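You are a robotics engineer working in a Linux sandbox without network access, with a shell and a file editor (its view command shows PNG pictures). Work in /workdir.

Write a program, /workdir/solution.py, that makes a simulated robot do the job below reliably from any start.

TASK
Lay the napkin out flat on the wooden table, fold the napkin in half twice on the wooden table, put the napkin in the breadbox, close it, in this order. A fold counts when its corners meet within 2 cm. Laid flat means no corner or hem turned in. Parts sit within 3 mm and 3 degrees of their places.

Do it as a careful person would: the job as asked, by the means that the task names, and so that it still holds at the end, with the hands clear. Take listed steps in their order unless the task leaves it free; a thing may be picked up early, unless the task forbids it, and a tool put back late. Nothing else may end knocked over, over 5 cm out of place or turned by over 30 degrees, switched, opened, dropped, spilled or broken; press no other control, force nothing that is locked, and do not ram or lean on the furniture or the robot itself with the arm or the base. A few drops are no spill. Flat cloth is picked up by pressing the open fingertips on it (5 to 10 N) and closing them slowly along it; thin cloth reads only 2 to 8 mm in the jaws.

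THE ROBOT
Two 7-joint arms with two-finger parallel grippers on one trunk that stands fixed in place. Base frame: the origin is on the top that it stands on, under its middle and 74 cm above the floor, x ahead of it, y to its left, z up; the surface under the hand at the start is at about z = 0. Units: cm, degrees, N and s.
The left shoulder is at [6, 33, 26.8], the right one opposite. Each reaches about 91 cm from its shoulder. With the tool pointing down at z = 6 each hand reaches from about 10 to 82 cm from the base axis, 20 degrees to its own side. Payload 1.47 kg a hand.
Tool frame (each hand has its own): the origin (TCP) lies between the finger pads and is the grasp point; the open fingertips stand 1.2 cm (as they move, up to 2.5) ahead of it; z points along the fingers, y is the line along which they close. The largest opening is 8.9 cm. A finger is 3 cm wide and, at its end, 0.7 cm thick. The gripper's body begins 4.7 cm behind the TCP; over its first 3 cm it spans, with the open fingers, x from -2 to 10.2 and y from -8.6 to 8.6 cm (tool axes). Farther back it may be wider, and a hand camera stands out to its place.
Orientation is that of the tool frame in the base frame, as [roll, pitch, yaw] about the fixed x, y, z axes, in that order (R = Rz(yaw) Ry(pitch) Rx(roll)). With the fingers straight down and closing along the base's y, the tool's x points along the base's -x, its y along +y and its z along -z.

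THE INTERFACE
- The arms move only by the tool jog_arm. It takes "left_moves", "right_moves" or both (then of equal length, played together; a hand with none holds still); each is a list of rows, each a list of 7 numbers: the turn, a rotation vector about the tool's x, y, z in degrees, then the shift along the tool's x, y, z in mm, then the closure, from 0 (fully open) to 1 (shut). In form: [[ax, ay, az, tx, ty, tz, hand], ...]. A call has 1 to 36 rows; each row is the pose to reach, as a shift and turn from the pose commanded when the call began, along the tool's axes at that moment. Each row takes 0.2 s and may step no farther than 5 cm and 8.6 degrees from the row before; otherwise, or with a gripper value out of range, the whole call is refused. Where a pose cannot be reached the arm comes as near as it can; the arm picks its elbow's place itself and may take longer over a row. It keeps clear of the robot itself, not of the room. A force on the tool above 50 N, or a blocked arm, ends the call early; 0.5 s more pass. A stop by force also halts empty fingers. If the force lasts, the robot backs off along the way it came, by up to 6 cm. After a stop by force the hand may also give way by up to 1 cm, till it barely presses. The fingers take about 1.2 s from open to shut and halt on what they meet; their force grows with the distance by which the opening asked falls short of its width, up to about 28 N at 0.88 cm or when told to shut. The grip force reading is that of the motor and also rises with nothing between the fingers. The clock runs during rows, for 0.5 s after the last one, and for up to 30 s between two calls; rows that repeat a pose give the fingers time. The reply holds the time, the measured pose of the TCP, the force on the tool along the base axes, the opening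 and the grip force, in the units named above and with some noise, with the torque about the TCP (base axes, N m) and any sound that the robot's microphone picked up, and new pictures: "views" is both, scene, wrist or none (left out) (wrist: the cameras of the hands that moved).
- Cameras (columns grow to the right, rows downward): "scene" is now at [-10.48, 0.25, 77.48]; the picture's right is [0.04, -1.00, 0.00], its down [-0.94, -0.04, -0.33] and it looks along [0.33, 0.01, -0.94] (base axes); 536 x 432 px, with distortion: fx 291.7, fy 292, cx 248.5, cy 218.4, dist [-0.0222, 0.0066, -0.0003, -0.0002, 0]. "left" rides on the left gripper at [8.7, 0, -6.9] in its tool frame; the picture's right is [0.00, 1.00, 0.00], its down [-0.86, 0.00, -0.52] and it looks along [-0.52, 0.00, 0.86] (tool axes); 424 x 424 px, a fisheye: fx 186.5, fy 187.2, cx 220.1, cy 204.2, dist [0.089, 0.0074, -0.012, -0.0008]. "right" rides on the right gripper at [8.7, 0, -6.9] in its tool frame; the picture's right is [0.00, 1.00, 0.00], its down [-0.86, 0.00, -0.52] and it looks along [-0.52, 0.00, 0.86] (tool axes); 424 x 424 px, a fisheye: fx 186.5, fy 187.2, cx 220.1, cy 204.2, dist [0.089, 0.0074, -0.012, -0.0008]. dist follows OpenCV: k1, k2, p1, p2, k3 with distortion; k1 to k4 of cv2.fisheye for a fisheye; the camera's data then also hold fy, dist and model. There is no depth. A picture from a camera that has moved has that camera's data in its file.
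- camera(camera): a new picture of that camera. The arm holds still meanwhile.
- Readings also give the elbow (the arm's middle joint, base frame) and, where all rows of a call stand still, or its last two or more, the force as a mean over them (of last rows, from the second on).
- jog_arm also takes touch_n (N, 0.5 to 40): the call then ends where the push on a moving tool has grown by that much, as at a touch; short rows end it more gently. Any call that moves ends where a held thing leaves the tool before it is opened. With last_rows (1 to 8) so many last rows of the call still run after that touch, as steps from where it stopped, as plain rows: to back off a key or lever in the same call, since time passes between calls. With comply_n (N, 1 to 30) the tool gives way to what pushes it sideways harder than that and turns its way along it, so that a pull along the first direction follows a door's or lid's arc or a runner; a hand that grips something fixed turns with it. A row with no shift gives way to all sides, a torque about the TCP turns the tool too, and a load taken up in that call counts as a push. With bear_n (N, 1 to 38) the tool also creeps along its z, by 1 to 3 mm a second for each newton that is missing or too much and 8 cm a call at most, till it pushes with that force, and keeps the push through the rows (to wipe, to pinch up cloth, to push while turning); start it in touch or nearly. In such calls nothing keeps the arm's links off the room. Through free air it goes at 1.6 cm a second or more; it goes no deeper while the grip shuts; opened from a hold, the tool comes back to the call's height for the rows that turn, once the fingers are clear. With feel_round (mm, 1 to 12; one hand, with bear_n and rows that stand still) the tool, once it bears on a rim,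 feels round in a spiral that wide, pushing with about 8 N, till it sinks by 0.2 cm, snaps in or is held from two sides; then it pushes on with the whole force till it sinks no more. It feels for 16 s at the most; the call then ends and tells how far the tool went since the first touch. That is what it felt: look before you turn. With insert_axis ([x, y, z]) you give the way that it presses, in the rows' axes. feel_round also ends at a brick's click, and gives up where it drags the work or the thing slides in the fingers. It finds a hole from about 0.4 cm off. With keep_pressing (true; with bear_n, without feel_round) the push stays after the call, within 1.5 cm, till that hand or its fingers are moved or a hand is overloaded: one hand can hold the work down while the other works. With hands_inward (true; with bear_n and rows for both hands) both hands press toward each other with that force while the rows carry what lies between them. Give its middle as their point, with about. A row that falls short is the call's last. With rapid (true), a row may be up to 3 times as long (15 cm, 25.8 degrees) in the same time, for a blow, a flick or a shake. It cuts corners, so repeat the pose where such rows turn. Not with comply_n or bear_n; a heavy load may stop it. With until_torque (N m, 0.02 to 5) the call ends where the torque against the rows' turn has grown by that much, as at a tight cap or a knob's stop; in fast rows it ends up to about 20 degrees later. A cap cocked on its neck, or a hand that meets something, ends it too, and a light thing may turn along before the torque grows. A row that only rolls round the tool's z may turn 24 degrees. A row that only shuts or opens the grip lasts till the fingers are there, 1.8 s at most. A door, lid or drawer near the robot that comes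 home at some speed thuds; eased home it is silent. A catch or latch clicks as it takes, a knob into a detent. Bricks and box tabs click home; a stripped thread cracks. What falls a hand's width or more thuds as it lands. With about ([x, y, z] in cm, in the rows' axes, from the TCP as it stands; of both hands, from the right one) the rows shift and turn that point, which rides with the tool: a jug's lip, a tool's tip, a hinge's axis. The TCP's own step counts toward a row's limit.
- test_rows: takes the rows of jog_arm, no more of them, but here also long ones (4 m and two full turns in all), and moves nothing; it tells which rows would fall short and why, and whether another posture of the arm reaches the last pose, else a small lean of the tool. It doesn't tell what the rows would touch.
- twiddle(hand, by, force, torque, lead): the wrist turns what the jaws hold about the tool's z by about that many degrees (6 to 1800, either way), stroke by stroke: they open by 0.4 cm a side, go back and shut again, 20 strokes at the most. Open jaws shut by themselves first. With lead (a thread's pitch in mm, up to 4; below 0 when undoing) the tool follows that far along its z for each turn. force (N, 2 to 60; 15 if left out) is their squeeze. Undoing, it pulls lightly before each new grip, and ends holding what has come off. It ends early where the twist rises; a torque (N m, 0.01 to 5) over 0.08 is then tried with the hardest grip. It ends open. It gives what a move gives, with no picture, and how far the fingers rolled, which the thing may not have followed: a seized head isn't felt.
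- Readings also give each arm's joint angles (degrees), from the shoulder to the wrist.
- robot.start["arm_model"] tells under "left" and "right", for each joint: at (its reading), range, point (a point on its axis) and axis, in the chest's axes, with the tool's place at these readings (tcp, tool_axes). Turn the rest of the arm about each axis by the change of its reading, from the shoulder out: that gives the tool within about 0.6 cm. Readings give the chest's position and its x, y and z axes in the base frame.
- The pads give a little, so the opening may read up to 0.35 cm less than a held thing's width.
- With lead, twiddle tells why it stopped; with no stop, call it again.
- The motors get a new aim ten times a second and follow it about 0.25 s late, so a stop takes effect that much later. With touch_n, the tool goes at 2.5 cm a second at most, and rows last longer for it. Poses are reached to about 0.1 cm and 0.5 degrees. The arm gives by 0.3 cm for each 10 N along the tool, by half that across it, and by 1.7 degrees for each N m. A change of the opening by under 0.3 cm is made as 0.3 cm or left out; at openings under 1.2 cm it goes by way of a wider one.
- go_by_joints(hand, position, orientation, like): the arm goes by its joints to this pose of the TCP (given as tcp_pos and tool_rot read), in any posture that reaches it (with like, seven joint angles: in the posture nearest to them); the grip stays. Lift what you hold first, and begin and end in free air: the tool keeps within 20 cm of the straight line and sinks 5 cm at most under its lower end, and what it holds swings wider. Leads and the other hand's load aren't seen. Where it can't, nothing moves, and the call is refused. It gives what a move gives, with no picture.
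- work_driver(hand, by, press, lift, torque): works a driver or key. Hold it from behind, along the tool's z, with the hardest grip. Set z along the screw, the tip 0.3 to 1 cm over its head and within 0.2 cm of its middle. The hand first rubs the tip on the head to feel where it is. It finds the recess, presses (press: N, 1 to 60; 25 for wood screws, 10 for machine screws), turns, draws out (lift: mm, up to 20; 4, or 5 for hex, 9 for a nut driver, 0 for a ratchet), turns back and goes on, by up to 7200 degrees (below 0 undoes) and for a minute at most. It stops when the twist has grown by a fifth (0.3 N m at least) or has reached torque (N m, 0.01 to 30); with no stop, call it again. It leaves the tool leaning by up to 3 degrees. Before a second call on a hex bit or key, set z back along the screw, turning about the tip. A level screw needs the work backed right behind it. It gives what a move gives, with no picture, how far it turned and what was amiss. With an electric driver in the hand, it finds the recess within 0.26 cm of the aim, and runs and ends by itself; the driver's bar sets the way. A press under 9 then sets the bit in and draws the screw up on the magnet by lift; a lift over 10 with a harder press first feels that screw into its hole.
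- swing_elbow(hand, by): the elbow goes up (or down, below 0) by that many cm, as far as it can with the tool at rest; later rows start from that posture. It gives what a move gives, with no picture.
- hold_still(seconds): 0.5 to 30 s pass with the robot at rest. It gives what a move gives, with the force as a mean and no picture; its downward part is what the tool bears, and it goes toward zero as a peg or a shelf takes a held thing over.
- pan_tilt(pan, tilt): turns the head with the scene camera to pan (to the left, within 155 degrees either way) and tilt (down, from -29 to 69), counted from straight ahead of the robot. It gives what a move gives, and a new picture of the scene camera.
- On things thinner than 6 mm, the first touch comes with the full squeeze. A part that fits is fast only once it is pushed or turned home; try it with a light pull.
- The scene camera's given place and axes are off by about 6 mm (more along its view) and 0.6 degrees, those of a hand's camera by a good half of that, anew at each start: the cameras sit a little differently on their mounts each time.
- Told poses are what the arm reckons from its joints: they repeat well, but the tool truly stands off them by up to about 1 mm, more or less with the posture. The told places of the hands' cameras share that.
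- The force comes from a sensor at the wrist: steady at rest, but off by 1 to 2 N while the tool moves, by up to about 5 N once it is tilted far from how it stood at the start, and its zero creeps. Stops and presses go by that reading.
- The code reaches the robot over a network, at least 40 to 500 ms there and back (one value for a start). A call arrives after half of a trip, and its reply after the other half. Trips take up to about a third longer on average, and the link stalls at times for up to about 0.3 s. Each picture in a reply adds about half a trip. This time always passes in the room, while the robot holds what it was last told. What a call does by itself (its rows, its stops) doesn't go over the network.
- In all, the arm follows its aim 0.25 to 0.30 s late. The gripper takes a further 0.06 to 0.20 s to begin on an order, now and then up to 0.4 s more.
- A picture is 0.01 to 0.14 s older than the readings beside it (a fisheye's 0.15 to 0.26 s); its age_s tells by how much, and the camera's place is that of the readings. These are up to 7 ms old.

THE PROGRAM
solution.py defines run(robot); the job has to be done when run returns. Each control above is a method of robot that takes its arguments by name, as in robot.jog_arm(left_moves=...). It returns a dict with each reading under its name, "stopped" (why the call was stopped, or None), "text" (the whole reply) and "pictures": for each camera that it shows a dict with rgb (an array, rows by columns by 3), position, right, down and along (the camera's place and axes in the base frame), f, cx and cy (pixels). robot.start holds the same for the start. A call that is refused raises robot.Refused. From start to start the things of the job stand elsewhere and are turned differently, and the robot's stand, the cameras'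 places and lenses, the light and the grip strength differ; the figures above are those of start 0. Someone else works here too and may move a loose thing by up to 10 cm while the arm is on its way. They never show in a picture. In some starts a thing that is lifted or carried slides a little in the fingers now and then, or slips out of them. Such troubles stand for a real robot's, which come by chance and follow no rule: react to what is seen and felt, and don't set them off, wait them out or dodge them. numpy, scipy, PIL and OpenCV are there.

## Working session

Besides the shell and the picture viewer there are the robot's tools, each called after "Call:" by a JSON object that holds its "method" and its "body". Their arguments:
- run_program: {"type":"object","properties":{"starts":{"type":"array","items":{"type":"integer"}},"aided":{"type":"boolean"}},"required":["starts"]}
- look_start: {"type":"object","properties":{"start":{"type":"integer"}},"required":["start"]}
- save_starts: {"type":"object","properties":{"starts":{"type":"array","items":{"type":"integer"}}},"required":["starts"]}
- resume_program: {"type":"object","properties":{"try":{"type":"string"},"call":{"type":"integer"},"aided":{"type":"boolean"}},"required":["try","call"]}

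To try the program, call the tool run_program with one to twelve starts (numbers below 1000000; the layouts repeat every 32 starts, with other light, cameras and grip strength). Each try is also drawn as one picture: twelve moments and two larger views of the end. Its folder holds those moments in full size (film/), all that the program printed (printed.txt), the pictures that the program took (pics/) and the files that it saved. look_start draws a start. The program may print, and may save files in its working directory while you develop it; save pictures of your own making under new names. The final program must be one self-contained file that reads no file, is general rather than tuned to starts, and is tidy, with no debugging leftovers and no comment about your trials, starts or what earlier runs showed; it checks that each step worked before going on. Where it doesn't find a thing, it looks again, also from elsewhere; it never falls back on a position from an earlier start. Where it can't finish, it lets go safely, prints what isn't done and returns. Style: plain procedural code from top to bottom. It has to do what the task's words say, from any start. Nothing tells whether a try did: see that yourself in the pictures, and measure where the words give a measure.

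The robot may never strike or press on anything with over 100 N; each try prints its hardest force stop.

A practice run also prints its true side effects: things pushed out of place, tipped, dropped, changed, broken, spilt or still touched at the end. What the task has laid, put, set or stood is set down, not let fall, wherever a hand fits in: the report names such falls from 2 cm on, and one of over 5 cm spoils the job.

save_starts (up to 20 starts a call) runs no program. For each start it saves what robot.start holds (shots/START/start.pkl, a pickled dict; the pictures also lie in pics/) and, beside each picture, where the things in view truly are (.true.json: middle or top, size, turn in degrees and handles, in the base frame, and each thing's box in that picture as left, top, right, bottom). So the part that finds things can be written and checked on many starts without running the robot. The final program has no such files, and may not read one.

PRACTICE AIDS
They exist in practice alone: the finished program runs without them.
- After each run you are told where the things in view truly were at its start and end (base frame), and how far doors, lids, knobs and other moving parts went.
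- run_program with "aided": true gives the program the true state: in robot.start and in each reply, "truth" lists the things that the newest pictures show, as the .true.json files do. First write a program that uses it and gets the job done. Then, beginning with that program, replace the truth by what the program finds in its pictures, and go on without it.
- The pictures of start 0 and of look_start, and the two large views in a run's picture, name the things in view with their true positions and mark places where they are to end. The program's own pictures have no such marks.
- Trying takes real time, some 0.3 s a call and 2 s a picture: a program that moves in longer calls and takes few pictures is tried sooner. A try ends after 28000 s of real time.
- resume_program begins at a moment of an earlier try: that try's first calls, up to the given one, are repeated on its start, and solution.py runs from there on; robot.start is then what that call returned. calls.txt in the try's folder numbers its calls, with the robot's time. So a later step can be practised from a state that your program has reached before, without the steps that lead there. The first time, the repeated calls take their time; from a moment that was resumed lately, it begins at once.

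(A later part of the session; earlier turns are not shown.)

```bash
cd /workdir/dev; cat vis.py; cat vbox.py
```

```text
RES = 0.2
X0, X1, Y0, Y1 = -24.0, 72.0, -50.0, 100.0
GX, GY = np.meshgrid(np.arange(X1, X0, -RES), np.arange(Y1, Y0, -RES), indexing="ij")


def project(pic, pts):
    d = np.asarray(pts, float) - pic["position"]
    x, y, z = d @ pic["right"], d @ pic["down"], d @ pic["along"]
    k = pic["dist"]
    if pic["model"] == "fisheye":
        r = np.hypot(x, y) + 1e-9
        th = np.arctan2(r, z)
        s = th * (1 + k[0] * th**2 + k[1] * th**4 + k[2] * th**6 + k[3] * th**8) / r
        a, b, ok = x * s, y * s, th < 1.06
    else:
        zz = np.maximum(z, 1e-3)
        x, y = x / zz, y / zz
        r2 = np.minimum(x * x + y * y, 4.0)
        s = 1 + k[0] * r2 + k[1] * r2**2 + k[4] * r2**3
        a = x * s + 2 * k[2] * x * y + k[3] * (r2 + 2 * x * x)
        b = y * s + k[2] * (r2 + 2 * y * y) + 2 * k[3] * x * y
        ok = z > 1
    u, v = pic["f"] * a + pic["cx"], pic["fy"] * b + pic["cy"]
    h, w = pic["rgb"].shape[:2]
    return u, v, ok & (u > 1) & (u < w - 2) & (v > 1) & (v < h - 2)


def to_xy(cols_rows):
    p = np.asarray(cols_rows, float)
    return np.stack([X1 - p[..., 1] * RES, Y1 - p[..., 0] * RES], -1)


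def to_px(xy):
    p = np.asarray(xy, float)
    return np.stack([(Y1 - p[..., 1]) / RES, (X1 - p[..., 0]) / RES], -1)


def sample(img, xy):
    p = to_px(xy).astype(np.float32)
    q = p.reshape(-1, 1, 2) if p.ndim != 3 else p
    return cv2.remap(img.astype(np.float32), q[..., 0], q[..., 1], cv2.INTER_LINEAR).reshape(p.shape[:-1])


def disc(cm):
    n = 2 * int(round(cm / RES)) + 1
    return cv2.getStructuringElement(cv2.MORPH_ELLIPSE, (n, n))


def own_hand(pic):
    """Pixels of a hand camera that show its own fingers or housing."""
    g = cv2.GaussianBlur(pic["rgb"].max(2).astype(np.float32), (0, 0), 0.8)
    hide = np.zeros(g.shape, np.uint8)
    if pic["model"] == "fisheye":
        hide[215:] = g[215:] < 0.36 * np.percentile(g[40:300, 100:330], 70)
        hide = cv2.dilate(cv2.morphologyEx(hide, cv2.MORPH_OPEN, np.ones((5, 5), np.uint8)), np.ones((5, 5), np.uint8))
        hide[322:] = 1
    return hide


def top_view(pic, z=0.15):
    u, v, ok = project(pic, np.stack([GX, GY, np.full_like(GX, z)], -1))
    u, v = u.astype(np.float32), v.astype(np.float32)
    ok &= cv2.remap(own_hand(pic), u, v, cv2.INTER_NEAREST) == 0
    src = pic["rgb"].astype(np.float32)
    rgb = cv2.GaussianBlur(cv2.remap(cv2.GaussianBlur(src, (0, 0), 0.5), u, v, cv2.INTER_LINEAR), (0, 0), 0.7)
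    log = np.log(rgb + 2)
    red, yellow = log[..., 0] - log[..., 1], log[..., 1] - log[..., 2]
    on = ok & (GX > -10) & (GX < 52) & (GY > -45) & (GY < 80)
    bright = on & (log[..., 1] > np.percentile(log[..., 1][on], 30))
    wood = bright & (yellow > np.percentile(yellow[bright], 80) - 0.1)
    wood &= red < np.percentile(red[wood], 30) + 0.06
    return {"rgb": rgb, "ok": ok, "red": red - np.median(red[wood]), "yellow": yellow - np.median(yellow[wood]), "light": log[..., 1] - np.median(log[..., 1][wood]), "eye": np.array(pic["position"])}


def cloth_mask(view):
    checks = (view["ok"] & (view["red"] > 0.36) & (view["yellow"] < -0.1 + 0.15 * view["red"])).astype(np.uint8)
    checks = cv2.morphologyEx(checks, cv2.MORPH_OPEN, np.ones((2, 2), np.uint8))
    if checks.sum() < 30:
        return np.zeros_like(checks)
    near = cv2.dilate(checks, disc(3.0)) > 0
    inner = (cv2.dilate(checks, disc(1.0)) > 0) & (cv2.erode(near.astype(np.uint8), disc(3.0)) > 0) | (checks > 0)
    cloth = np.median(view["yellow"][inner])
    wood = (view["ok"] & ~near & (view["yellow"] > cloth + 0.06) & (view["red"] < 0.09)).astype(np.float32)
    level = (cloth + (cv2.GaussianBlur(view["yellow"] * wood, (0, 0), 12)) / (cv2.GaussianBlur(wood, (0, 0), 12) + 1e-3)) / 2
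    mask = (view["ok"] & near & ((view["yellow"] < level) | (checks > 0))).astype(np.uint8)
    mask = cv2.morphologyEx(cv2.morphologyEx(mask, cv2.MORPH_CLOSE, disc(0.4)), cv2.MORPH_OPEN, np.ones((3, 3), np.uint8))
    n, labels = cv2.connectedComponents(mask)
    best = np.argmax(np.bincount(labels[checks > 0], minlength=n)[1:]) + 1
    rim = max(cv2.findContours((labels == best).astype(np.uint8), cv2.RETR_EXTERNAL, cv2.CHAIN_APPROX_NONE)[0], key=len)
    return cv2.drawContours(np.zeros_like(mask), [rim], 0, 1, -1)


def outline(mask):
    """The mask's rim as points 0.2 cm apart, counterclockwise seen from above."""
    rims = cv2.findContours(mask, cv2.RETR_EXTERNAL, cv2.CHAIN_APPROX_NONE)[0]
    if not rims:
        return np.zeros((0, 2))
    p = to_xy(max(rims, key=len)[:, 0])
    if np.sum(p[:, 0] * np.roll(p[:, 1], -1) - p[:, 1] * np.roll(p[:, 0], -1)) < 0:
        p = p[::-1]
    p = (p + np.roll(p, 1, 0) + np.roll(p, -1, 0)) / 3
    p = np.vstack([p, p[:1]])
    s = np.r_[0, np.cumsum(np.linalg.norm(np.diff(p, axis=0), axis=1))]
    t = np.arange(0, s[-1], 0.2)
    return np.stack([np.interp(t, s, p[:, 0]), np.interp(t, s, p[:, 1])], -1)


CHECK = 2.8


def weave(view, mask, centres, spread=1.5):
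    """Direction (modulo 90 degrees) and strength of the check pattern round each centre."""
    off = np.stack(np.meshgrid(*[np.arange(-3.2, 3.3, 0.4)] * 2), -1).reshape(-1, 2)
    pts = centres[:, None] + off
    w = sample(cv2.erode(mask, disc(0.2)), pts) * np.exp(-(off**2).sum(1) / (2 * spread**2))
    val = np.minimum(sample(view["red"], pts), 0.7)
    total = w.sum(1, keepdims=True) + 1e-6
    val = (val - (val * w).sum(1, keepdims=True) / total) * w / total
    turns = np.arange(0, 180, 3.0)
    amp = np.abs(val @ np.exp(2j * np.pi / CHECK * off @ unit(turns)))
    both = np.sqrt(amp[:, :30] * amp[:, 30:]) + (amp[:, :30] + amp[:, 30:]) / 2
    return turns[both.argmax(1)], both.max(1)


def survey(view, mask):
    """The rim with, for each point, its heading, its bend, and whether it runs along the weave as a hem does."""
    o = outline(mask)
    ahead, behind = np.roll(o, -6, 0) - o, o - np.roll(o, 6, 0)
    heading = np.degrees(np.arctan2(*(ahead + behind).T[::-1]))
    ahead, behind = np.roll(o, -12, 0) - np.roll(o, -2, 0), np.roll(o, 2, 0) - np.roll(o, 12, 0)
    bend = wrap(np.degrees(np.arctan2(*ahead.T[::-1]) - np.arctan2(*behind.T[::-1])))
    grain, strength = weave(view, mask, o + 1.3 * unit(heading + 90).T)
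    seen = sample(cv2.erode(view["ok"].astype(np.uint8), disc(0.6)), o) > 0.5
    skew = wrap(heading - grain, 90)
    return {"rim": o, "heading": heading, "bend": bend, "skew": skew, "strength": strength, "seen": seen, "hem": seen & (np.abs(skew) < 17) & (strength > 0.06)}


def hem_from(sv, i, way):
    """Index of the farthest rim point up to which a hem runs from the corner i."""
    n = len(sv["rim"])
    end, misses = i, 0
    for k in range(6, min(190, n // 2)):
        j = (i + way * k) % n
        if sv["hem"][j]:
            end, misses = j, max(0, misses - 1)
        else:
            misses += 1
        if misses > 11 or (k > 12 and abs(sv["bend"][j]) > 50):
            break
    return end


def tips(sv, least=50):
    """Convex points of the rim, each with the two hems that leave it."""
    b, o = sv["bend"], sv["rim"]
    found = []
    for i in np.flatnonzero((b > least) & sv["seen"]):
        if b[i] < np.roll(b, 10 - i)[:21].max():
            continue
        ends = [hem_from(sv, i, way) for way in (1, -1)]
        found.append({"i": i, "at": o[i], "bend": b[i], "ends": ends, "runs": [float(np.linalg.norm(o[j] - o[i])) for j in ends],
                      "out": angle(o[i] - (o[(i + 12) % len(o)] + o[i - 12]) / 2)})
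    return found


SIDE, RIM, PLATE, KNOB = 24.0, 5.0, 1.2, 3.0


def brown_mask(view):
    cloth = cv2.dilate(cloth_mask(view), disc(0.4)) > 0
    brown = view["ok"] & ~cloth & (view["red"] > 0.035) & (view["red"] - 0.2 * view["light"] > 0.13) & (view["light"] < -0.1)
    return brown.astype(np.float32), view["ok"] & ~cloth


def find_squares(view, top, near=None):
    """Best place of a brown square block of this height, as (score, centre, yaw); the view is one of the table's plane."""
    brown, seen = brown_mask(view)
    tone = np.where(seen, np.clip(4 * view["red"], -0.2, 0.7) - 0.5 * np.clip(view["light"], -0.8, 0.1), np.nan)
    eye = view["eye"]
    along = np.linspace(-11, 11, 12)

    def score(centres, yaw):
        total = 0
        for k in range(4):
            n, t = unit(yaw + 90 * k), unit(yaw + 90 * k + 90)
            p = centres[:, None] + n * SIDE / 2 + along[:, None] * t
            z = np.where((eye[:2] - centres) @ n > SIDE / 2, 0, top)[:, None, None]
            p = eye[:2] + (p - eye[:2]) * eye[2] / (eye[2] - z)
            inner, outer = sample(tone, p - 0.7 * n), sample(tone, p + 0.7 * n)
            total = total + np.nan_to_num(np.clip(inner - np.maximum(outer, 0), -0.3, 0.6), nan=0.1).mean(1) / 4
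        return total

    best = (0.0, near, 0.0)
    for reach, step, turns in ((8, 0.8, np.arange(-45, 45, 5.0)), (1, 0.2, np.arange(-4, 4.1, 1))):
        grid = best[1] + np.stack(np.meshgrid(*[np.arange(-reach, reach + 0.01, step)] * 2), -1).reshape(-1, 2)
        for yaw in best[2] + turns:
            s = score(grid, yaw)
            if s.max() > best[0]:
                best = (float(s.max()), grid[s.argmax()], float(yaw))
    return best


def find_knob(view, near=None, reach=14):
    """The grey spot with brown wood all round it, as (score, place)."""
    def ring(img, inner, outer):
        kernel = disc(outer).astype(np.float32)
        if inner:
            m = int(round((outer - inner) / RES))
            kernel[m:-m, m:-m] -= disc(inner)
        return cv2.filter2D(img.astype(np.float32), -1, kernel / kernel.sum())
    brown, seen = brown_mask(view)
    grey = np.where(view["ok"], np.clip(-(view["red"] + 0.5 * view["yellow"]) * 5 + 0.2, 0, 1), 0)
    around = ring(brown, 2.6, 6.0) / (ring(view["ok"], 2.6, 6.0) + 0.05)
    score = ring(grey, 0, 1.6) * np.clip((around - 0.45) / 0.3, 0, 1)
    if near is not None:
        score = score * (np.hypot(GX - near[0], GY - near[1]) < reach)
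    i = np.unravel_index(score.argmax(), score.shape)
    w = grey * (np.hypot(GX - GX[i], GY - GY[i]) < 2.4) + 1e-12
    return float(score[i]), np.array([(GX * w).sum(), (GY * w).sum()]) / w.sum()


def brown_blobs(view):
    mask = cv2.morphologyEx(brown_mask(view)[0].astype(np.uint8), cv2.MORPH_OPEN, disc(1.5))
    n, _, stats, mids = cv2.connectedComponentsWithStats(mask)
    return [to_xy(mids[i]) for i in range(1, n) if stats[i, 4] * RES**2 > 150]


def far_edge(view, y0, y1):
    cols = (GY[0] > y0) & (GY[0] < y1)
    level = np.where(view["ok"] & (cloth_mask(view) == 0), view["yellow"] + view["red"], np.nan)[:, cols]
    drop = np.nan_to_num(np.clip(np.roll(level, -4, 0) - np.roll(level, 4, 0), -0.4, 0.4)).mean(1) * (GX[:, 0] > 40)
    w = np.maximum(drop - 0.6 * drop.max(), 0) * (np.abs(GX[:, 0] - GX[drop.argmax(), 0]) < 2)
    return float(w @ GX[:, 0] / (w.sum() + 1e-9)) if drop.max() > 0.08 else None


def fit_square(pic, centre, yaw, z):
    """Fits a square's top to its edges in the picture: x, y, yaw, height and the slopes along x and y, or None."""
    logs = np.log(cv2.GaussianBlur(pic["rgb"].astype(np.float32), (0, 0), 0.7) + 2)
    tone = 3 * (logs[..., 0] - logs[..., 1]) - logs[..., 1]
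    tone[cv2.dilate(own_hand(pic), np.ones((3, 3), np.uint8)) > 0] = np.nan
    eye = np.array(pic["position"])
    fit = np.array([*centre, yaw, z, 0.0, 0.0])
    for reach in (2.4, 1.2, 0.8, 0.8):
        d = np.linspace(-reach, reach, 49)
        rows, gaps, sides = [], [], []
        for k in range(4):
            n, t = unit(fit[2] + 90 * k), unit(fit[2] + 90 * k + 90)
            for s in np.linspace(-10.5, 10.5, 22):
                p = n * (SIDE / 2 + d[:, None, None]) + t * (s + np.linspace(-0.4, 0.4, 5)[:, None])
                u, v, ok = project(pic, np.dstack([p + fit[:2], fit[3] + p @ np.radians(fit[4:])]))
                line = np.where(ok, cv2.remap(tone, u.astype(np.float32), v.astype(np.float32), cv2.INTER_LINEAR), np.nan).mean(1)
                lo, hi = np.flatnonzero(np.r_[True, np.isnan(line[:24])])[-1], 24 + np.flatnonzero(np.r_[np.isnan(line[24:]), True])[0]
                if lo > 19 or hi < 30:
                    continue
                rise = line[lo:hi] - line[hi - 3:hi].mean()
                inside = np.flatnonzero(rise > 0.45)
                if len(inside) < 3 or inside[-1] > len(rise) - 5:
                    continue
                j = inside[-1] + np.argmax(rise[inside[-1]:] < 0.3)
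                edge = np.interp(0.3, rise[[j, j - 1]], d[lo:hi][[j, j - 1]])
                p = n * SIDE / 2 + t * s
                lever = n @ (p + fit[:2] - eye[:2]) / (eye[2] - fit[3])
                weight = 1 / (1 + max(lever, 0.5) ** 2)
                rows.append(weight * np.array([*n, -np.radians(s), lever, *(lever * np.radians(p))]))
                gaps.append(weight * edge)
                sides.append(k)
        if np.sum(np.bincount(sides, minlength=4) >= 5) < 3:
            return None
        rows, gaps, w = np.array(rows), np.array(gaps), np.ones(len(gaps))
        prior = np.diag([0, 0, 0, 0.05, 0.015, 0.015]) * (reach / 0.8) ** 2
        for _ in range(6):
            step = np.linalg.lstsq(np.vstack([rows * w[:, None], prior]), np.r_[gaps * w, prior @ (np.r_[fit[:3], z, 0, 0] - fit)], rcond=None)[0]
            miss = np.abs(gaps - rows @ step)
            w = 1 / np.sqrt(1 + (miss / (2 * np.median(miss) + 0.005)) ** 2)
        fit = fit + step
    return fit if np.median(miss) < 0.05 else None


def mount_error(pic):
    """How far a hand camera truly sits from its told place (right, down, along), from the outlines of its own open fingertips."""
    edges = [((x, 4.44, 1.2), (0, -0.7, 0.7)) for x in np.linspace(-1.1, 1.0, 8)]
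    edges += [((1.5, y, 1.2), (0.7, 0, 0.7)) for y in np.linspace(4.65, 4.95, 8)]
    edges += [((1.5, 5.14, z), (0.4, 0.9, 0)) for z in np.linspace(0.2, 0.9, 8)]
    at, out = (np.vstack([a, a * [1, -1, 1]]) for a in np.array(edges).transpose(1, 0, 2))
    tool = np.array([[0, 1, 0], [-0.856, 0, -0.517], [-0.517, 0, 0.856]])
    lens = {**pic, "position": np.zeros(3), "right": np.eye(3)[0], "down": np.eye(3)[1], "along": np.eye(3)[2]}
    grey = np.minimum(pic["rgb"].max(2), np.percentile(pic["rgb"].max(2)[230:270, 180:260], 30)).astype(np.float32)
    best = np.zeros(3)
    for reach, gap, blur in ((1.4, 0.2, 1.5), (0.3, 0.1, 1.0), (0.08, 0.1, 1.0)):
        img = cv2.GaussianBlur(grey, (0, 0), blur)
        grid = best + np.stack(np.meshgrid(*[np.linspace(-reach, reach, 15)] * 3), -1).reshape(-1, 3)
        score = 0
        for side in (1, -1):
            u, v, _ = project(lens, (at + side * gap * out - [8.7, 0, -6.9]) @ tool.T - grid[:, None])
            score = score + side * cv2.remap(img, u.astype(np.float32), v.astype(np.float32), cv2.INTER_LINEAR).mean(1)
        best = grid[score.argmax()]
    return best - MOUNT_BIAS, score.max() / grey.max()


MOUNT_BIAS = np.array([0.02, -0.19, 0.42])


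def corrected(pic, error):
    return {**pic, "position": np.array(pic["position"]) + error @ np.array([pic["right"], pic["down"], pic["along"]])}
```

```bash
cd /workdir/dev; cat main.py
```

```text
CLOTH = 33.6
BITE = 3.0


class Trouble(Exception):
    pass


def at(q, z):
    return np.r_[q[:2], z, q[3:]]


def off(q, xy, dz=0.0):
    return q + np.r_[xy, dz, 0, 0, 0]


def width(h):
    return S["last"][h + "_grip_width"]


def picture(h, tag):
    pic = corrected(note(S["robot"].camera(camera=h))["pictures"][h], S["mount"][h])
    keep(pic, tag)
    return pic


def go(h, pose, grip=None):
    """Through free air to the pose; by the joints if the elbow has wandered or the turn is long."""
    joints = S["last"][h + "_joint angles"]
    if abs(joints[2]) > 40 or abs(joints[4]) > 50 or abs(twist(h, pose, pose[3]) - twist(h, S[h], S[h][3])) > 150:
        swing(h, pose)
    way = [pose, pose]
    middle = (S[h] + pose) / 2
    if np.linalg.norm(middle[:2] - BASE[h]) < 26 and np.linalg.norm(pose[:2] - S[h][:2]) > 15:
        bearing = angle(middle[:2] - BASE[h])
        way.insert(0, P(BASE[h] + 31 * unit(bearing), max(middle[2], 16), bearing + (twist(h, S[h], S[h][3]) + twist(h, pose, pose[3])) / 2))
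    return move({h: way}, turn=8.3, grips=None if grip is None else {h: grip})


def rise(z=14):
    low = {h: at(S[h], z) for h in HANDS if S[h][2] < z - 3}
    if low:
        move(low)


def park_right():
    pose = P([30, S["box"][1] - 2], 20, -45)
    if np.abs(S["right"] - pose).max() > 1.5:
        go("right", pose, 0)


def zone():
    """The free stretch of table between the box and the lid."""
    half = lambda q: SIDE / 2 * np.abs(unit(q[2])).sum()
    return S["box"][1] + half(S["box"]), S["lid"][1] - half(S["lid"])


def update_things(view):
    for name, top in (("box", RIM), ("lid", PLATE)):
        score, centre, yaw = find_squares(view, top, S[name][:2])
        if score > 0.27:
            S[name] = np.r_[centre, wrap(yaw, 90)]


def look(tag, xy=None, z=27, cam=0):
    rise()
    park_right()
    go("left", P([37, zone()[0] + 20] if xy is None else xy, z, cam), 0)
    view = top_view(picture("left", tag), 0.4)
    show(tag); nap()
    return view


def survey_table():
    S["mount"] = {}
    move({"left": shifted("left", dz=0.2), "right": P([34, -12], 28, 150)}, grips={"left": 0, "right": 0})
    swing("right", P([34, -12], 24, -20))
    swing("left", P([37, 22], 30, 0))
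    for h in HANDS:
        pic = snap(h, "mount")
        error, quality = mount_error(pic)
        log("mount", h, error.round(2), round(quality, 2))
        S["mount"][h] = error if quality > 0.25 else np.zeros(3)
    for y in (45, 0, 25, 65):
        go("left", P([40, y], 30, 0))
        view = top_view(picture("left", "zone"), 0)
        score, knob = find_knob(view)
        for blob in brown_blobs(view):
            name = "lid" if score > 0.3 and np.linalg.norm(blob - knob) < 14 else "box"
            fit, centre, yaw = find_squares(view, PLATE if name == "lid" else RIM, blob)
            log("  blob", name, round(fit, 2), centre.round(1), yaw, round(score, 2))
            if fit > 0.3 and abs(centre[1] - y) < 42 and name not in S:
                S[name] = np.r_[centre, wrap(yaw, 90)]
        if "edge" not in S and far_edge(view, y - 20, y + 20):
            S["edge"] = far_edge(view, y - 20, y + 20) - 0.8
        if cloth_mask(view).any():
            S["seen"] = outline(cloth_mask(view)).mean(0)
        if all(k in S for k in ("box", "lid", "edge")):
            log("  table", S["box"], S["lid"], S["edge"], {k: t.get("centre", t.get("top")) for k, t in S.get("truth", {}).items()})
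            return True
        if y == 45:
            go("right", P([30, -32], 26, -20))
    return False


def over(xy):
    """Where the left hand best looks down on a place from."""
    out = np.asarray(xy) - BASE["left"]
    if xy[1] > 42 and xy[0] < 28:
        return BASE["left"] + unit(angle(out) - 5) * max(30, np.linalg.norm(out)), 22, angle(out) + 65
    return np.array([np.clip(xy[0], 34, 45), max(xy[1], -20)]), 27, 0


def find_napkin(tag):
    """A view with the whole napkin in it, and the napkin's rim."""
    places = [S.pop("seen", None), None, np.array([12.0, 58.0]), np.array([34.0, -10.0]), np.array([40.0, 55.0])]
    best = None
    for place in places:
        for _ in range(2):
            view = look(tag, *(() if place is None else over(place)))
            update_things(view)
            mask = cloth_mask(view)
            if mask.sum() * RES**2 < 25:
                break
            rim = survey(view, mask)
            if best is None or rim["seen"].mean() > best["seen"].mean():
                best = rim
            if rim["seen"].mean() > 0.93:
                return rim
            place = (rim["rim"].min(0) + rim["rim"].max(0)) / 2
        if best is not None:
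            return best
    raise Trouble("the napkin is not in sight")


def surface(xy):
    """Height of what lies under a fingertip here, or None where a finger can't press."""
    for name, inner, top in (("box", SIDE / 2 - 3, 0.6), ("lid", SIDE / 2 + 1, PLATE)):
        d = np.abs(np.array([unit(S[name][2]), unit(S[name][2] + 90)]) @ (xy - S[name][:2])).max()
        if d < inner:
            return None if name == "lid" and d < 5 else top
        if name == "box" and d < SIDE / 2 + 2:
            return None
    return None if xy[0] > S["edge"] + 0.3 else 0.0


def can_pinch(h, xy, out):
    heights = [surface(xy), surface(xy + 4.6 * unit(out))]
    r = np.linalg.norm(xy - BASE[h])
    crowded = min(np.linalg.norm(xy - BASE["right" if h == "left" else "left"]) - 13, np.linalg.norm(xy) - 14) < 0
    return None not in heights and heights[0] == heights[1] and (22 < r < 78) and not crowded


def hold(h, xy, z, cam):
    """Like air, and the right hand leans clear of the left arm where it passes under it."""
    pose = air(h, xy, z, cam)
    if h == "right" and xy[0] < 36:
        pose[5] = min(pose[5], -np.clip(xy[1] - 26, 0, 10))
    return pose


def pinch(bites, opening=4.6):
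    """bites: for each hand, where its inner finger presses, the bearing to its outer finger, and its camera's bearing."""
    poses = {}
    for h, (xy, out, cam) in bites.items():
        mid = xy + unit(out) * opening / 2
        lean = hold(h, mid, 3, cam)[4:]
        if np.linalg.norm(mid - BASE[h]) < 26:
            lean = (mid - BASE[h]) / np.linalg.norm(mid - BASE[h]) * 2 * (26 - np.linalg.norm(mid - BASE[h]))
        share = lean @ unit(cam) / (np.linalg.norm(lean) + 1e-9)
        poses[h] = P(mid, (surface(xy) or 0) + 3.3, cam, unit(cam) * np.linalg.norm(lean) * share / max(share**2, 0.4))
    for h in HANDS:
        if h in poses:
            go(h, at(poses[h], 12), closure(opening))
    if move(poses)["stopped"]:
        raise Trouble("a hand was stopped on its way down")
    widths = [opening] * 4 + list(np.linspace(opening, 0, 7)[1:]) + [0]
    play({h: [off(S[h], -unit(bites[h][1]) * (opening - w) * 0.45) + [0, 0, 0, 0.3 * (i % 2), 0, 0] for i, w in enumerate(widths)] for h in bites},
         grips={h: [closure(w) for w in widths] for h in bites}, bear_n=7)
    show("pinch", *bites)
    if any(width(h) < 0.1 for h in bites):
        raise Trouble("a pinch came up empty")


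def carry(goals, step=4.0, **kw):
    r = move(goals, step, **kw)
    if (r["stopped"] and "touch_n" not in kw) or any(width(h) < 0.1 for h in goals):
        show("lost", *goals)
        raise Trouble("the napkin was lost or a hand was stopped")


def let_go(hands):
    play({h: [S[h]] for h in hands}, grips={h: closure(3) for h in hands})


def smooth(outs):
    """Lets go, then pins each corner with one finger and strokes its tip flat with the other."""
    let_go(outs)
    q = {h: S[h].copy() for h in outs}
    for h in outs:
        if np.linalg.norm(q[h][4:]) < 3:
            q[h][4:] = -4 * unit(outs[h])
    move({h: shifted(h, dz=3) for h in outs}, step=2.5)
    move({h: [off(q[h], -unit(outs[h]) * 2.5, 2.5), off(q[h], -unit(outs[h]) * 2.5, 0.2)] for h in outs}, step=1.5, grips={h: closure(0.4) for h in outs})
    widths = [0.4] * 5 + list(np.linspace(0.4, 6.4, 8)[1:]) + [6.4]
    play({h: [off(S[h], unit(outs[h]) * (w - 0.4) * 0.5) for w in widths] for h in outs}, grips={h: [closure(w) for w in widths] for h in outs}, bear_n=3)
    move({h: shifted(h, dz=9) for h in outs}, step=2.5)


def recover():
    """Sets down whatever is still held and opens the hands."""
    held = [h for h in HANDS if S["grip"][h] > 0.97 and width(h) > 0.1]
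    empty = [h for h in HANDS if h not in held]
    if empty:
        let_go(empty)
        move({h: shifted(h, dz=max(0.2, 16 - S[h][2])) for h in empty})
    if len(held) == 1 and S[held[0]][2] > 7:
        h = held[0]
        if h == "left":
            park_right()
        else:
            go("left", P([40, zone()[0] + 45], 27, 0))
        middle = np.array([38, zone()[0] + 16])
        move({h: [air(h, middle, max(S[h][2], 30), S[h][3]), air(h, middle + [2, 10], 6, S[h][3])]})
    elif held and min(S[h][2] for h in held) > 7:
        shift = [38, zone()[0] + 22] - (S["left"][:2] + S["right"][:2]) / 2
        move({h: [off(S[h], shift), hold(h, S[h][:2] + shift, 7, S[h][3])] for h in held})
    if held:
        let_go(held)


def cam_for(h, xy, out, ends=(), away=None):
    """Of the two camera bearings that close along out, the one that twists the wrist least, here and at the ends of the carry."""
    def cost(cam):
        first = twist(h, xy, cam)
        worst = max([abs(first)] + [abs(first + turn - angle(p - BASE[h]) + angle(xy - BASE[h])) for p, turn in ends])
        return worst + 10 * max(0, worst - 150) - (0 if away is None else 70 * unit(cam) @ unit(away))
    return min((out + 90, out - 90), key=cost)


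def drape(xy, out):
    """Hangs the napkin from one point and trails it across the table, so that its lowest corner lies free."""
    cam = cam_for("left", xy, out)
    pinch({"left": (xy, out, cam)})
    trail()


def trail():
    h, (y0, y1) = "left", zone()
    end = np.array([S["edge"] - 7, min(y1 - 5, y0 + 38)])
    way = unit(52)
    start = end - 45 * way
    out = S[h][:2] - BASE[h]
    keep_twist = lambda p, z: air(h, p, z, angle(p - BASE[h]) + np.clip(twist(h, S[h], S[h][3]), -130, 130))
    path = [keep_twist(S[h][:2], 14), keep_twist(BASE[h] + unit(angle(out)) * np.clip(np.linalg.norm(out), 34, 45), 48)]
    if angle(out) > 20:
        path.append(keep_twist(BASE[h] + [36, 0], 52))
    cam = min((-38, 142), key=lambda c: abs(twist(h, end, c) - twist(h, S[h], S[h][3])))
    path += [air(h, start + 4 * way, 52, cam if cam < 0 else 85)]
    carry({h: path})
    carry({h: [air(h, start + s * way, z, cam if cam < 0 else 85 + 57 * s / 45) for s, z in ((1, 49), (21, 29), (39, 11), (45, 4))]}, 3.5)
    let_go([h])


def stretch(reach):
    line = unit(angle(S["left"][:2] - S["right"][:2]))
    carry({"left": off(S["left"], line * reach / 2), "right": off(S["right"], -line * reach / 2)}, 0.5, touch_n=2.5)
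    show("taut", *HANDS)
    return np.linalg.norm(S["left"][:2] - S["right"][:2])


def abreast(mid, z, line, gap, cams):
    """Both hands on a line of this bearing from the right one to the left one."""
    return {h: hold(h, mid + side * unit(line) * gap / 2, z, cams[h]) for h, side in (("left", 1), ("right", -1))}


def together(*stages):
    return {h: [s[h] for s in stages] for h in HANDS}


def spread(points, outs, side):
    """Takes the two ends of a hem, hangs the napkin from them and lays it out between the box and the lid. side: 1 if the cloth lies left of the line from right to left hand."""
    y0, y1 = zone()
    line = angle(points["left"] - points["right"])
    gap = np.linalg.norm(points["left"] - points["right"])
    x = min(S["edge"] - 3.3, 53)
    turns = {h: -line + {"left": 45, "right": 135}[h] - (outs[h] - line) % 180 for h in HANDS}
    ends = {"left": np.array([x, y0 + 36]), "right": np.array([x - 29, y0 + 36])}
    cams = {h: cam_for(h, points[h], outs[h], [(ends[h], turns[h]), (ends[h] - [0, 33], turns[h] / 2 - line / 2)]) for h in HANDS}
    pinch({h: (points[h], outs[h], cams[h]) for h in HANDS})
    if max(width(h) for h in HANDS) > 0.42:
        log("   double layer")
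    cam_at = lambda t, u: {h: cams[h] - line * t + (turns[h] + line) * u for h in HANDS}
    mid, hang = (points["left"] + points["right"]) / 2, np.array([x - 14.5, y0 + 3])
    inward = unit(line + 90 * side)
    first = np.clip(mid + 10 * inward, [32, y0 + 6], [44, y0 + 26])
    carry(together(abreast(mid, 7, line, gap - 0.5, cams), abreast(first, 22, line, gap - 0.5, cam_at(0, 0.3)),
                   abreast((first + hang) / 2, 36, line / 2, gap - 0.5, cam_at(0.5, 0.5)), abreast(hang, 39, 0, gap - 0.5, cam_at(1, 0.5))), 3.5)
    gap = stretch(8) - 0.5
    nap()
    if not 23 < gap < 33:
        raise Trouble("the hands don't hold the ends of one hem")
    way = [abreast(np.array([x - gap / 2, y0 + y]), z, 0, gap, cam_at(1, u)) for y, z, u in ((2.5, 37, 0.5), (9, 31.5, 0.55), (21, 19.5, 0.7), (33, 7.5, 1), (37.5, 3.2, 1))]
    carry(together(*way), 3)
    show("down", *HANDS)
    smooth({"right": 135, "left": 45})


def fan(points, outs):
    """Holds a corner and a point of a far hem taut and lays the napkin down, so that a whole hem lies free."""
    y0, y1 = zone()
    line = angle(points["left"] - points["right"])
    gap = np.linalg.norm(points["left"] - points["right"])
    ends = {"left": np.array([S["edge"] - 4, y0 + 40]), "right": np.array([S["edge"] - 4, y0 + 3])}
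    cams = {h: cam_for(h, points[h], outs[h], [(ends[h], 90 - line), (ends[h] - [26, 0], 90 - line)]) for h in HANDS}
    pinch({h: (points[h], outs[h], cams[h]) for h in HANDS})
    turned = {h: cams[h] + 90 - line for h in HANDS}
    mid, hang = (points["left"] + points["right"]) / 2, np.array([S["edge"] - 22, y0 + 21])
    carry(together(abreast(mid, 8, line, gap - 1, cams), abreast(hang, 37, 90, gap - 1.5, turned)))
    gap = stretch(14) - 1
    nap()
    y = min(y0 + 3 + gap / 2, y1 - 4.5 - gap / 2)
    way = [abreast(np.array([S["edge"] - x, y]), z, 90, gap, turned) for x, z in ((26, 33), (25, 29), (7, 11))]
    way.append(abreast(np.array([S["edge"] - 3.5, y + 1]), 4.2, 90, gap - 2, turned))
    if way[-1]["right"][1] < y0 + 3:
        way[-1]["right"][1] = y0 + 3
    carry(together(*way), 3)
    show("down", *HANDS)
    let_go(HANDS)


def corner_near(rim, guess, out, span=7.0):
    """Where the two edges that leave a corner meet, or None if they aren't seen."""
    normals, levels = [], []
    for side in (1, -1):
        t, n = unit(out + 180 + 45 * side), unit(out - 45 * side)
        s, d = (rim - guess) @ t, (rim - guess) @ n
        near = (s > 2.5) & (s < span) & (np.abs(d) < np.minimum(s - 0.5, 3.5))
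        if near.sum() < 10:
            return None
        normals.append(n)
        levels.append(guess @ n + np.median(d[near]))
    return np.linalg.solve(normals, levels)


def rectangle(rim):
    """The corners of a roughly oblong rim by their bearings, its yaw, its four sides, and how far each corner's tip falls short."""
    box = cv2.boxPoints(cv2.minAreaRect(rim.astype(np.float32))).astype(float)
    yaw = wrap(angle(box[1] - box[0]), 90)
    corners, short = {}, {}
    for out in (45, 135, -135, -45):
        c = box[np.argmax(box @ unit(out + yaw))]
        for _ in range(2):
            better = corner_near(rim, c, out + yaw, 9)
            c = c if better is None else better
        corners[out], short[out] = c, c @ unit(out + yaw) - (rim @ unit(out + yaw)).max()
    c = list(corners.values())
    sides = np.linalg.norm(np.array(c) - np.roll(c, -1, 0), axis=1)
    area = cv2.contourArea(rim.astype(np.float32))
    log("   rect", {k: v.round(1).tolist() for k, v in corners.items()}, "yaw", round(yaw), "sides", sides.round(1), "short", np.round(list(short.values()), 1), "area", round(area))
    return {"corners": corners, "yaw": yaw, "sides": sides, "short": max(short.values()), "area": area}


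def lies_flat(r):
    return r["sides"].min() > CLOTH - 1.4 and r["short"] < 1.8 and r["area"] > 0.965 * CLOTH**2


def best_hem(sv):
    """The best whole hem on the rim that the two hands can take: their points, bearings and the cloth's side."""
    o, n = sv["rim"], len(sv["rim"])
    ends = [t["i"] for t in tips(sv, 35)]
    best = (0, None)
    for i in ends:
        for j in ends:
            run = np.arange(i, i + (j - i) % n) % n
            length, chord = 0.2 * len(run), np.linalg.norm(o[j] - o[i])
            if not 26 < length < 38 or chord < max(0.85 * length, 25.5) or chord > 35:
                continue
            share = sv["hem"][run[10:-10]].mean()
            score = share - 0.04 * abs(chord - 32.3) + min(sv["bend"][i], 80) / 400 + min(sv["bend"][j], 80) / 400
            grips = []
            for k, way in ((i, 1), (j, -1)):
                along = angle(o[(k + 35 * way) % n] - o[(k + 5 * way) % n])
                opening = np.clip(180 - sv["bend"][k], 50, 90)
                out = along + 180 + way * opening / 2
                grips.append((o[k] - unit(out) * 2.6, out))
            log("   hem?", o[i].round(1), o[j].round(1), round(chord, 1), round(share, 2), round(score, 2))
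            for (right, left), side in ((grips, 1), (grips[::-1], -1)):
                line = angle(left[0] - right[0])
                cost = 0.001 * abs(line) + 0.005 * max(0, right[0][1] - 28)
                if share > 0.6 and -30 < line < 150 and can_pinch("right", *right) and can_pinch("left", *left) and score - cost > best[0]:
                    best = (score - cost, ({"right": right[0], "left": left[0]}, {"right": right[1], "left": left[1]}, side))
    return best[1]


def best_fan(sv):
    """On a trailed napkin, its head and a point of a hem that leaves its tail."""
    o, n = sv["rim"], len(sv["rim"])
    found = tips(sv, 45)
    if len(found) < 2:
        return None
    head, tail = max(found, key=lambda t: t["at"] @ unit(65)), min(found, key=lambda t: t["at"] @ unit(65))
    length = np.linalg.norm(head["at"] - tail["at"])
    log("   fan?", head["at"].round(1), tail["at"].round(1), round(length, 1), np.round(tail["runs"], 1))
    left = head["at"] - unit(head["out"]) * 2.6
    if length < 40 or not can_pinch("left", left, head["out"]):
        return None
    best = (0, None)
    for way, end in zip((1, -1), tail["ends"]):
        run = ((end - tail["i"]) * way) % n
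        for k in range(30, min(run - 7, 85)):
            j = (tail["i"] + way * k) % n
            out = sv["heading"][j] - 90
            right = o[j] - unit(out) * 1.8
            if sv["hem"][j] and k > best[0] and can_pinch("right", right, out) and 5 < angle(left - right) < 140:
                best = (k, ({"right": right, "left": left}, {"right": out, "left": head["out"]}))
    log("      at", best[0] * 0.2)
    return best[1]


def best_tip(sv):
    """The point to hang the napkin from: a corner if one shows, else whatever stands out farthest."""
    o = sv["rim"]
    centre = o.mean(0)
    options = [(t["at"], t["out"], min(t["bend"], 100) / 10 + 0.5 * np.minimum(t["runs"], 12).sum()) for t in tips(sv, 40)]
    options += [(o[i], sv["heading"][i] - 90, -10) for i in range(0, len(o), 10)]
    options += [(p + unit(out) * 2.4, out, -30) for p in (centre + o[::20]) / 2 for out in (0, 90)]
    options = [(p - unit(out) * 2.4, out, score + 0.5 * np.linalg.norm(p - centre) - 2 * max(0, 27 - np.linalg.norm(p - BASE["left"])) - 12 * sum(np.linalg.norm(p - q) < 6 for q in S["used"][-2:])) for p, out, score in options]
    options = [t for t in options if can_pinch("left", t[0], t[1])]
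    if not options:
        raise Trouble("no part of the napkin can be reached")
    return max(options, key=lambda t: t[2])[:2]


def lay_flat():
    """Works the napkin open until it lies flat, and gives its rectangle."""
    while S["rounds"] > 0:
        S["rounds"] -= 1
        try:
            sv = find_napkin("u%02d" % (20 - S["rounds"]))
            r = rectangle(sv["rim"])
            if lies_flat(r):
                return r
            hem, pair = best_hem(sv), best_fan(sv)
            if hem:
                log("-> spread", hem)
                spread(*hem)
            elif pair:
                log("-> fan", pair)
                fan(*pair)
            else:
                xy, out = best_tip(sv)
                log("-> drape", xy.round(1), round(out))
                S["used"] = [xy, np.array([S["edge"] - 7, zone()[0] + 38])]
                drape(xy, out)
        except Trouble as e:
            log("   trouble:", e)
            recover()
    return None


def turn_over(tag, targets, outs, cams, height):
    """Carries the held corners in an arc onto their partners, which the hands' cameras find again on the way."""
    start = {h: S[h] for h in HANDS}
    gap = np.linalg.norm(start["left"][:2] - start["right"][:2])

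    def ends():
        p = {h: targets[h] - unit(outs[h]) * (BITE - 0.3) for h in HANDS}
        return abreast((p["left"] + p["right"]) / 2, 3.3, angle(p["left"] - p["right"]), gap, cams)

    end = ends()
    carry({h: [start[h] + (end[h] - start[h]) * t + [0, 0, z - (start[h][2] - 3.3) * (1 - t), 0, 0, 0] for t, z in ((0.08, 5), (0.4, height), (0.6, height), (0.72, 7), (0.72, 7))] for h in HANDS}, 2.5)
    for h in HANDS:
        view = top_view(picture(h, tag + "m"), 0.3)
        rim = outline(cloth_mask(view))
        rim = rim[(sample(cv2.erode(view["ok"].astype(np.uint8), disc(0.4)), rim) > 0.5) & (np.linalg.norm(rim - targets[h], axis=1) < 10)] if len(rim) else rim
        found = corner_near(rim, targets[h], outs[h], 6.5)
        found = found if found is None else corner_near(rim, found, outs[h], 6.5)
        log("   target", h, targets[h].round(1), None if found is None else found.round(1))
        if found is not None:
            targets[h] = found
    nap()
    end = ends()
    carry({h: [at(S[h] * 0.25 + end[h] * 0.75, 5.2), end[h], end[h]] for h in HANDS}, 2.5)
    show("down", *HANDS)
    picture("right", tag + "d"); nap()
    smooth(outs)


def fold_once(r):
    c, yaw = r["corners"], r["yaw"]
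    pinch({"right": (c[135] - unit(135 + yaw) * BITE, 150 + yaw, 60 + yaw), "left": (c[45] - unit(45 + yaw) * BITE, 45 + yaw, -45 + yaw)})
    picture("right", "Ap"); nap()
    turn_over("A", {"right": c[-135], "left": c[-45]}, {"right": -135 + yaw, "left": -45 + yaw}, {"right": -45 + yaw, "left": 45 + yaw}, 9)
    return rectangle(outline(cloth_mask(look("half", [37, zone()[0] + 14], 22))))


def take_far_end(r):
    c, yaw = r["corners"], r["yaw"]
    right = c[-45] - unit(-45 + yaw) * (BITE + 0.5)
    cam = max(-135 + yaw, angle(right - BASE["right"]) - 162)
    pinch({"right": (right, cam + 90, cam), "left": (c[45] - unit(45 + yaw) * (BITE + 0.5), 45 + yaw, 135 + yaw)}, 5.2)


def fold_again(r):
    c, yaw = r["corners"], r["yaw"]
    take_far_end(r)
    picture("right", "Bp"); nap()
    pull = max(0.0, 28.5 - c[135][0]) * unit(yaw)
    carry({h: [off(S[h], 0.15 * pull, 4), off(S[h], 0.9 * pull, 5)] for h in HANDS}, 2.5)
    turn_over("B", {"right": c[-135] + pull, "left": c[135] + pull}, {"right": -135 + yaw, "left": 135 + yaw}, {"right": -45 + yaw, "left": 45 + yaw}, 9)
    return rectangle(outline(cloth_mask(look("quarter", [36, zone()[0] + 14], 18))))


def stow(r):
    take_far_end(r)
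    picture("right", "Cp"); nap()
    gap, line = np.linalg.norm(S["left"][:2] - S["right"][:2]), angle(S["left"][:2] - S["right"][:2])
    mid, box, ahead = (S["left"][:2] + S["right"][:2]) / 2, S["box"][:2], unit(S["box"][2])
    cams, turned = {"right": -100, "left": S["left"][3]}, {"right": S["box"][2] - 115, "left": S["box"][2] + 135}
    carry(together(abreast(mid - [1, 0], 8, line, gap, cams), abreast(mid - [8, 0], 19, line, gap, cams), abreast(mid - [9, 3], 24, line, gap, cams),
                   abreast(box - 8.5 * ahead, 24, 90 + S["box"][2], gap, turned)), 2.2)
    picture("right", "Ch"); nap()
    carry(together(*[abreast(box + s * ahead, z, 90 + S["box"][2], gap, turned) for s, z in ((-9, 19), (-7, 15.8), (2, 7), (5.8, 4.2))]), 2.0)
    show("down", *HANDS)
    picture("right", "Cd"); nap()
    smooth({"right": turned["right"] + 90, "left": turned["left"] - 90})
    rise()
    go("right", P([28, S["box"][1] - 22], 26, -45), 0)
    go("left", P(box - [4, 0], 19, 0), 0)
    pic = picture("left", "stowed"); nap()
    rectangle(outline(cloth_mask(top_view(pic, 1.0))))
    return pic


def run(robot):
    begin(robot)
    S["rounds"], S["used"] = 7, []
    if not survey_table():
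        print("not found")
        return
    r = lay_flat()
    if r is None:
        look("last")
        return
    try:
        stow(fold_again(fold_once(r)))
    except Trouble as e:
        log("   trouble:", e)
        recover()
        look("last")
```

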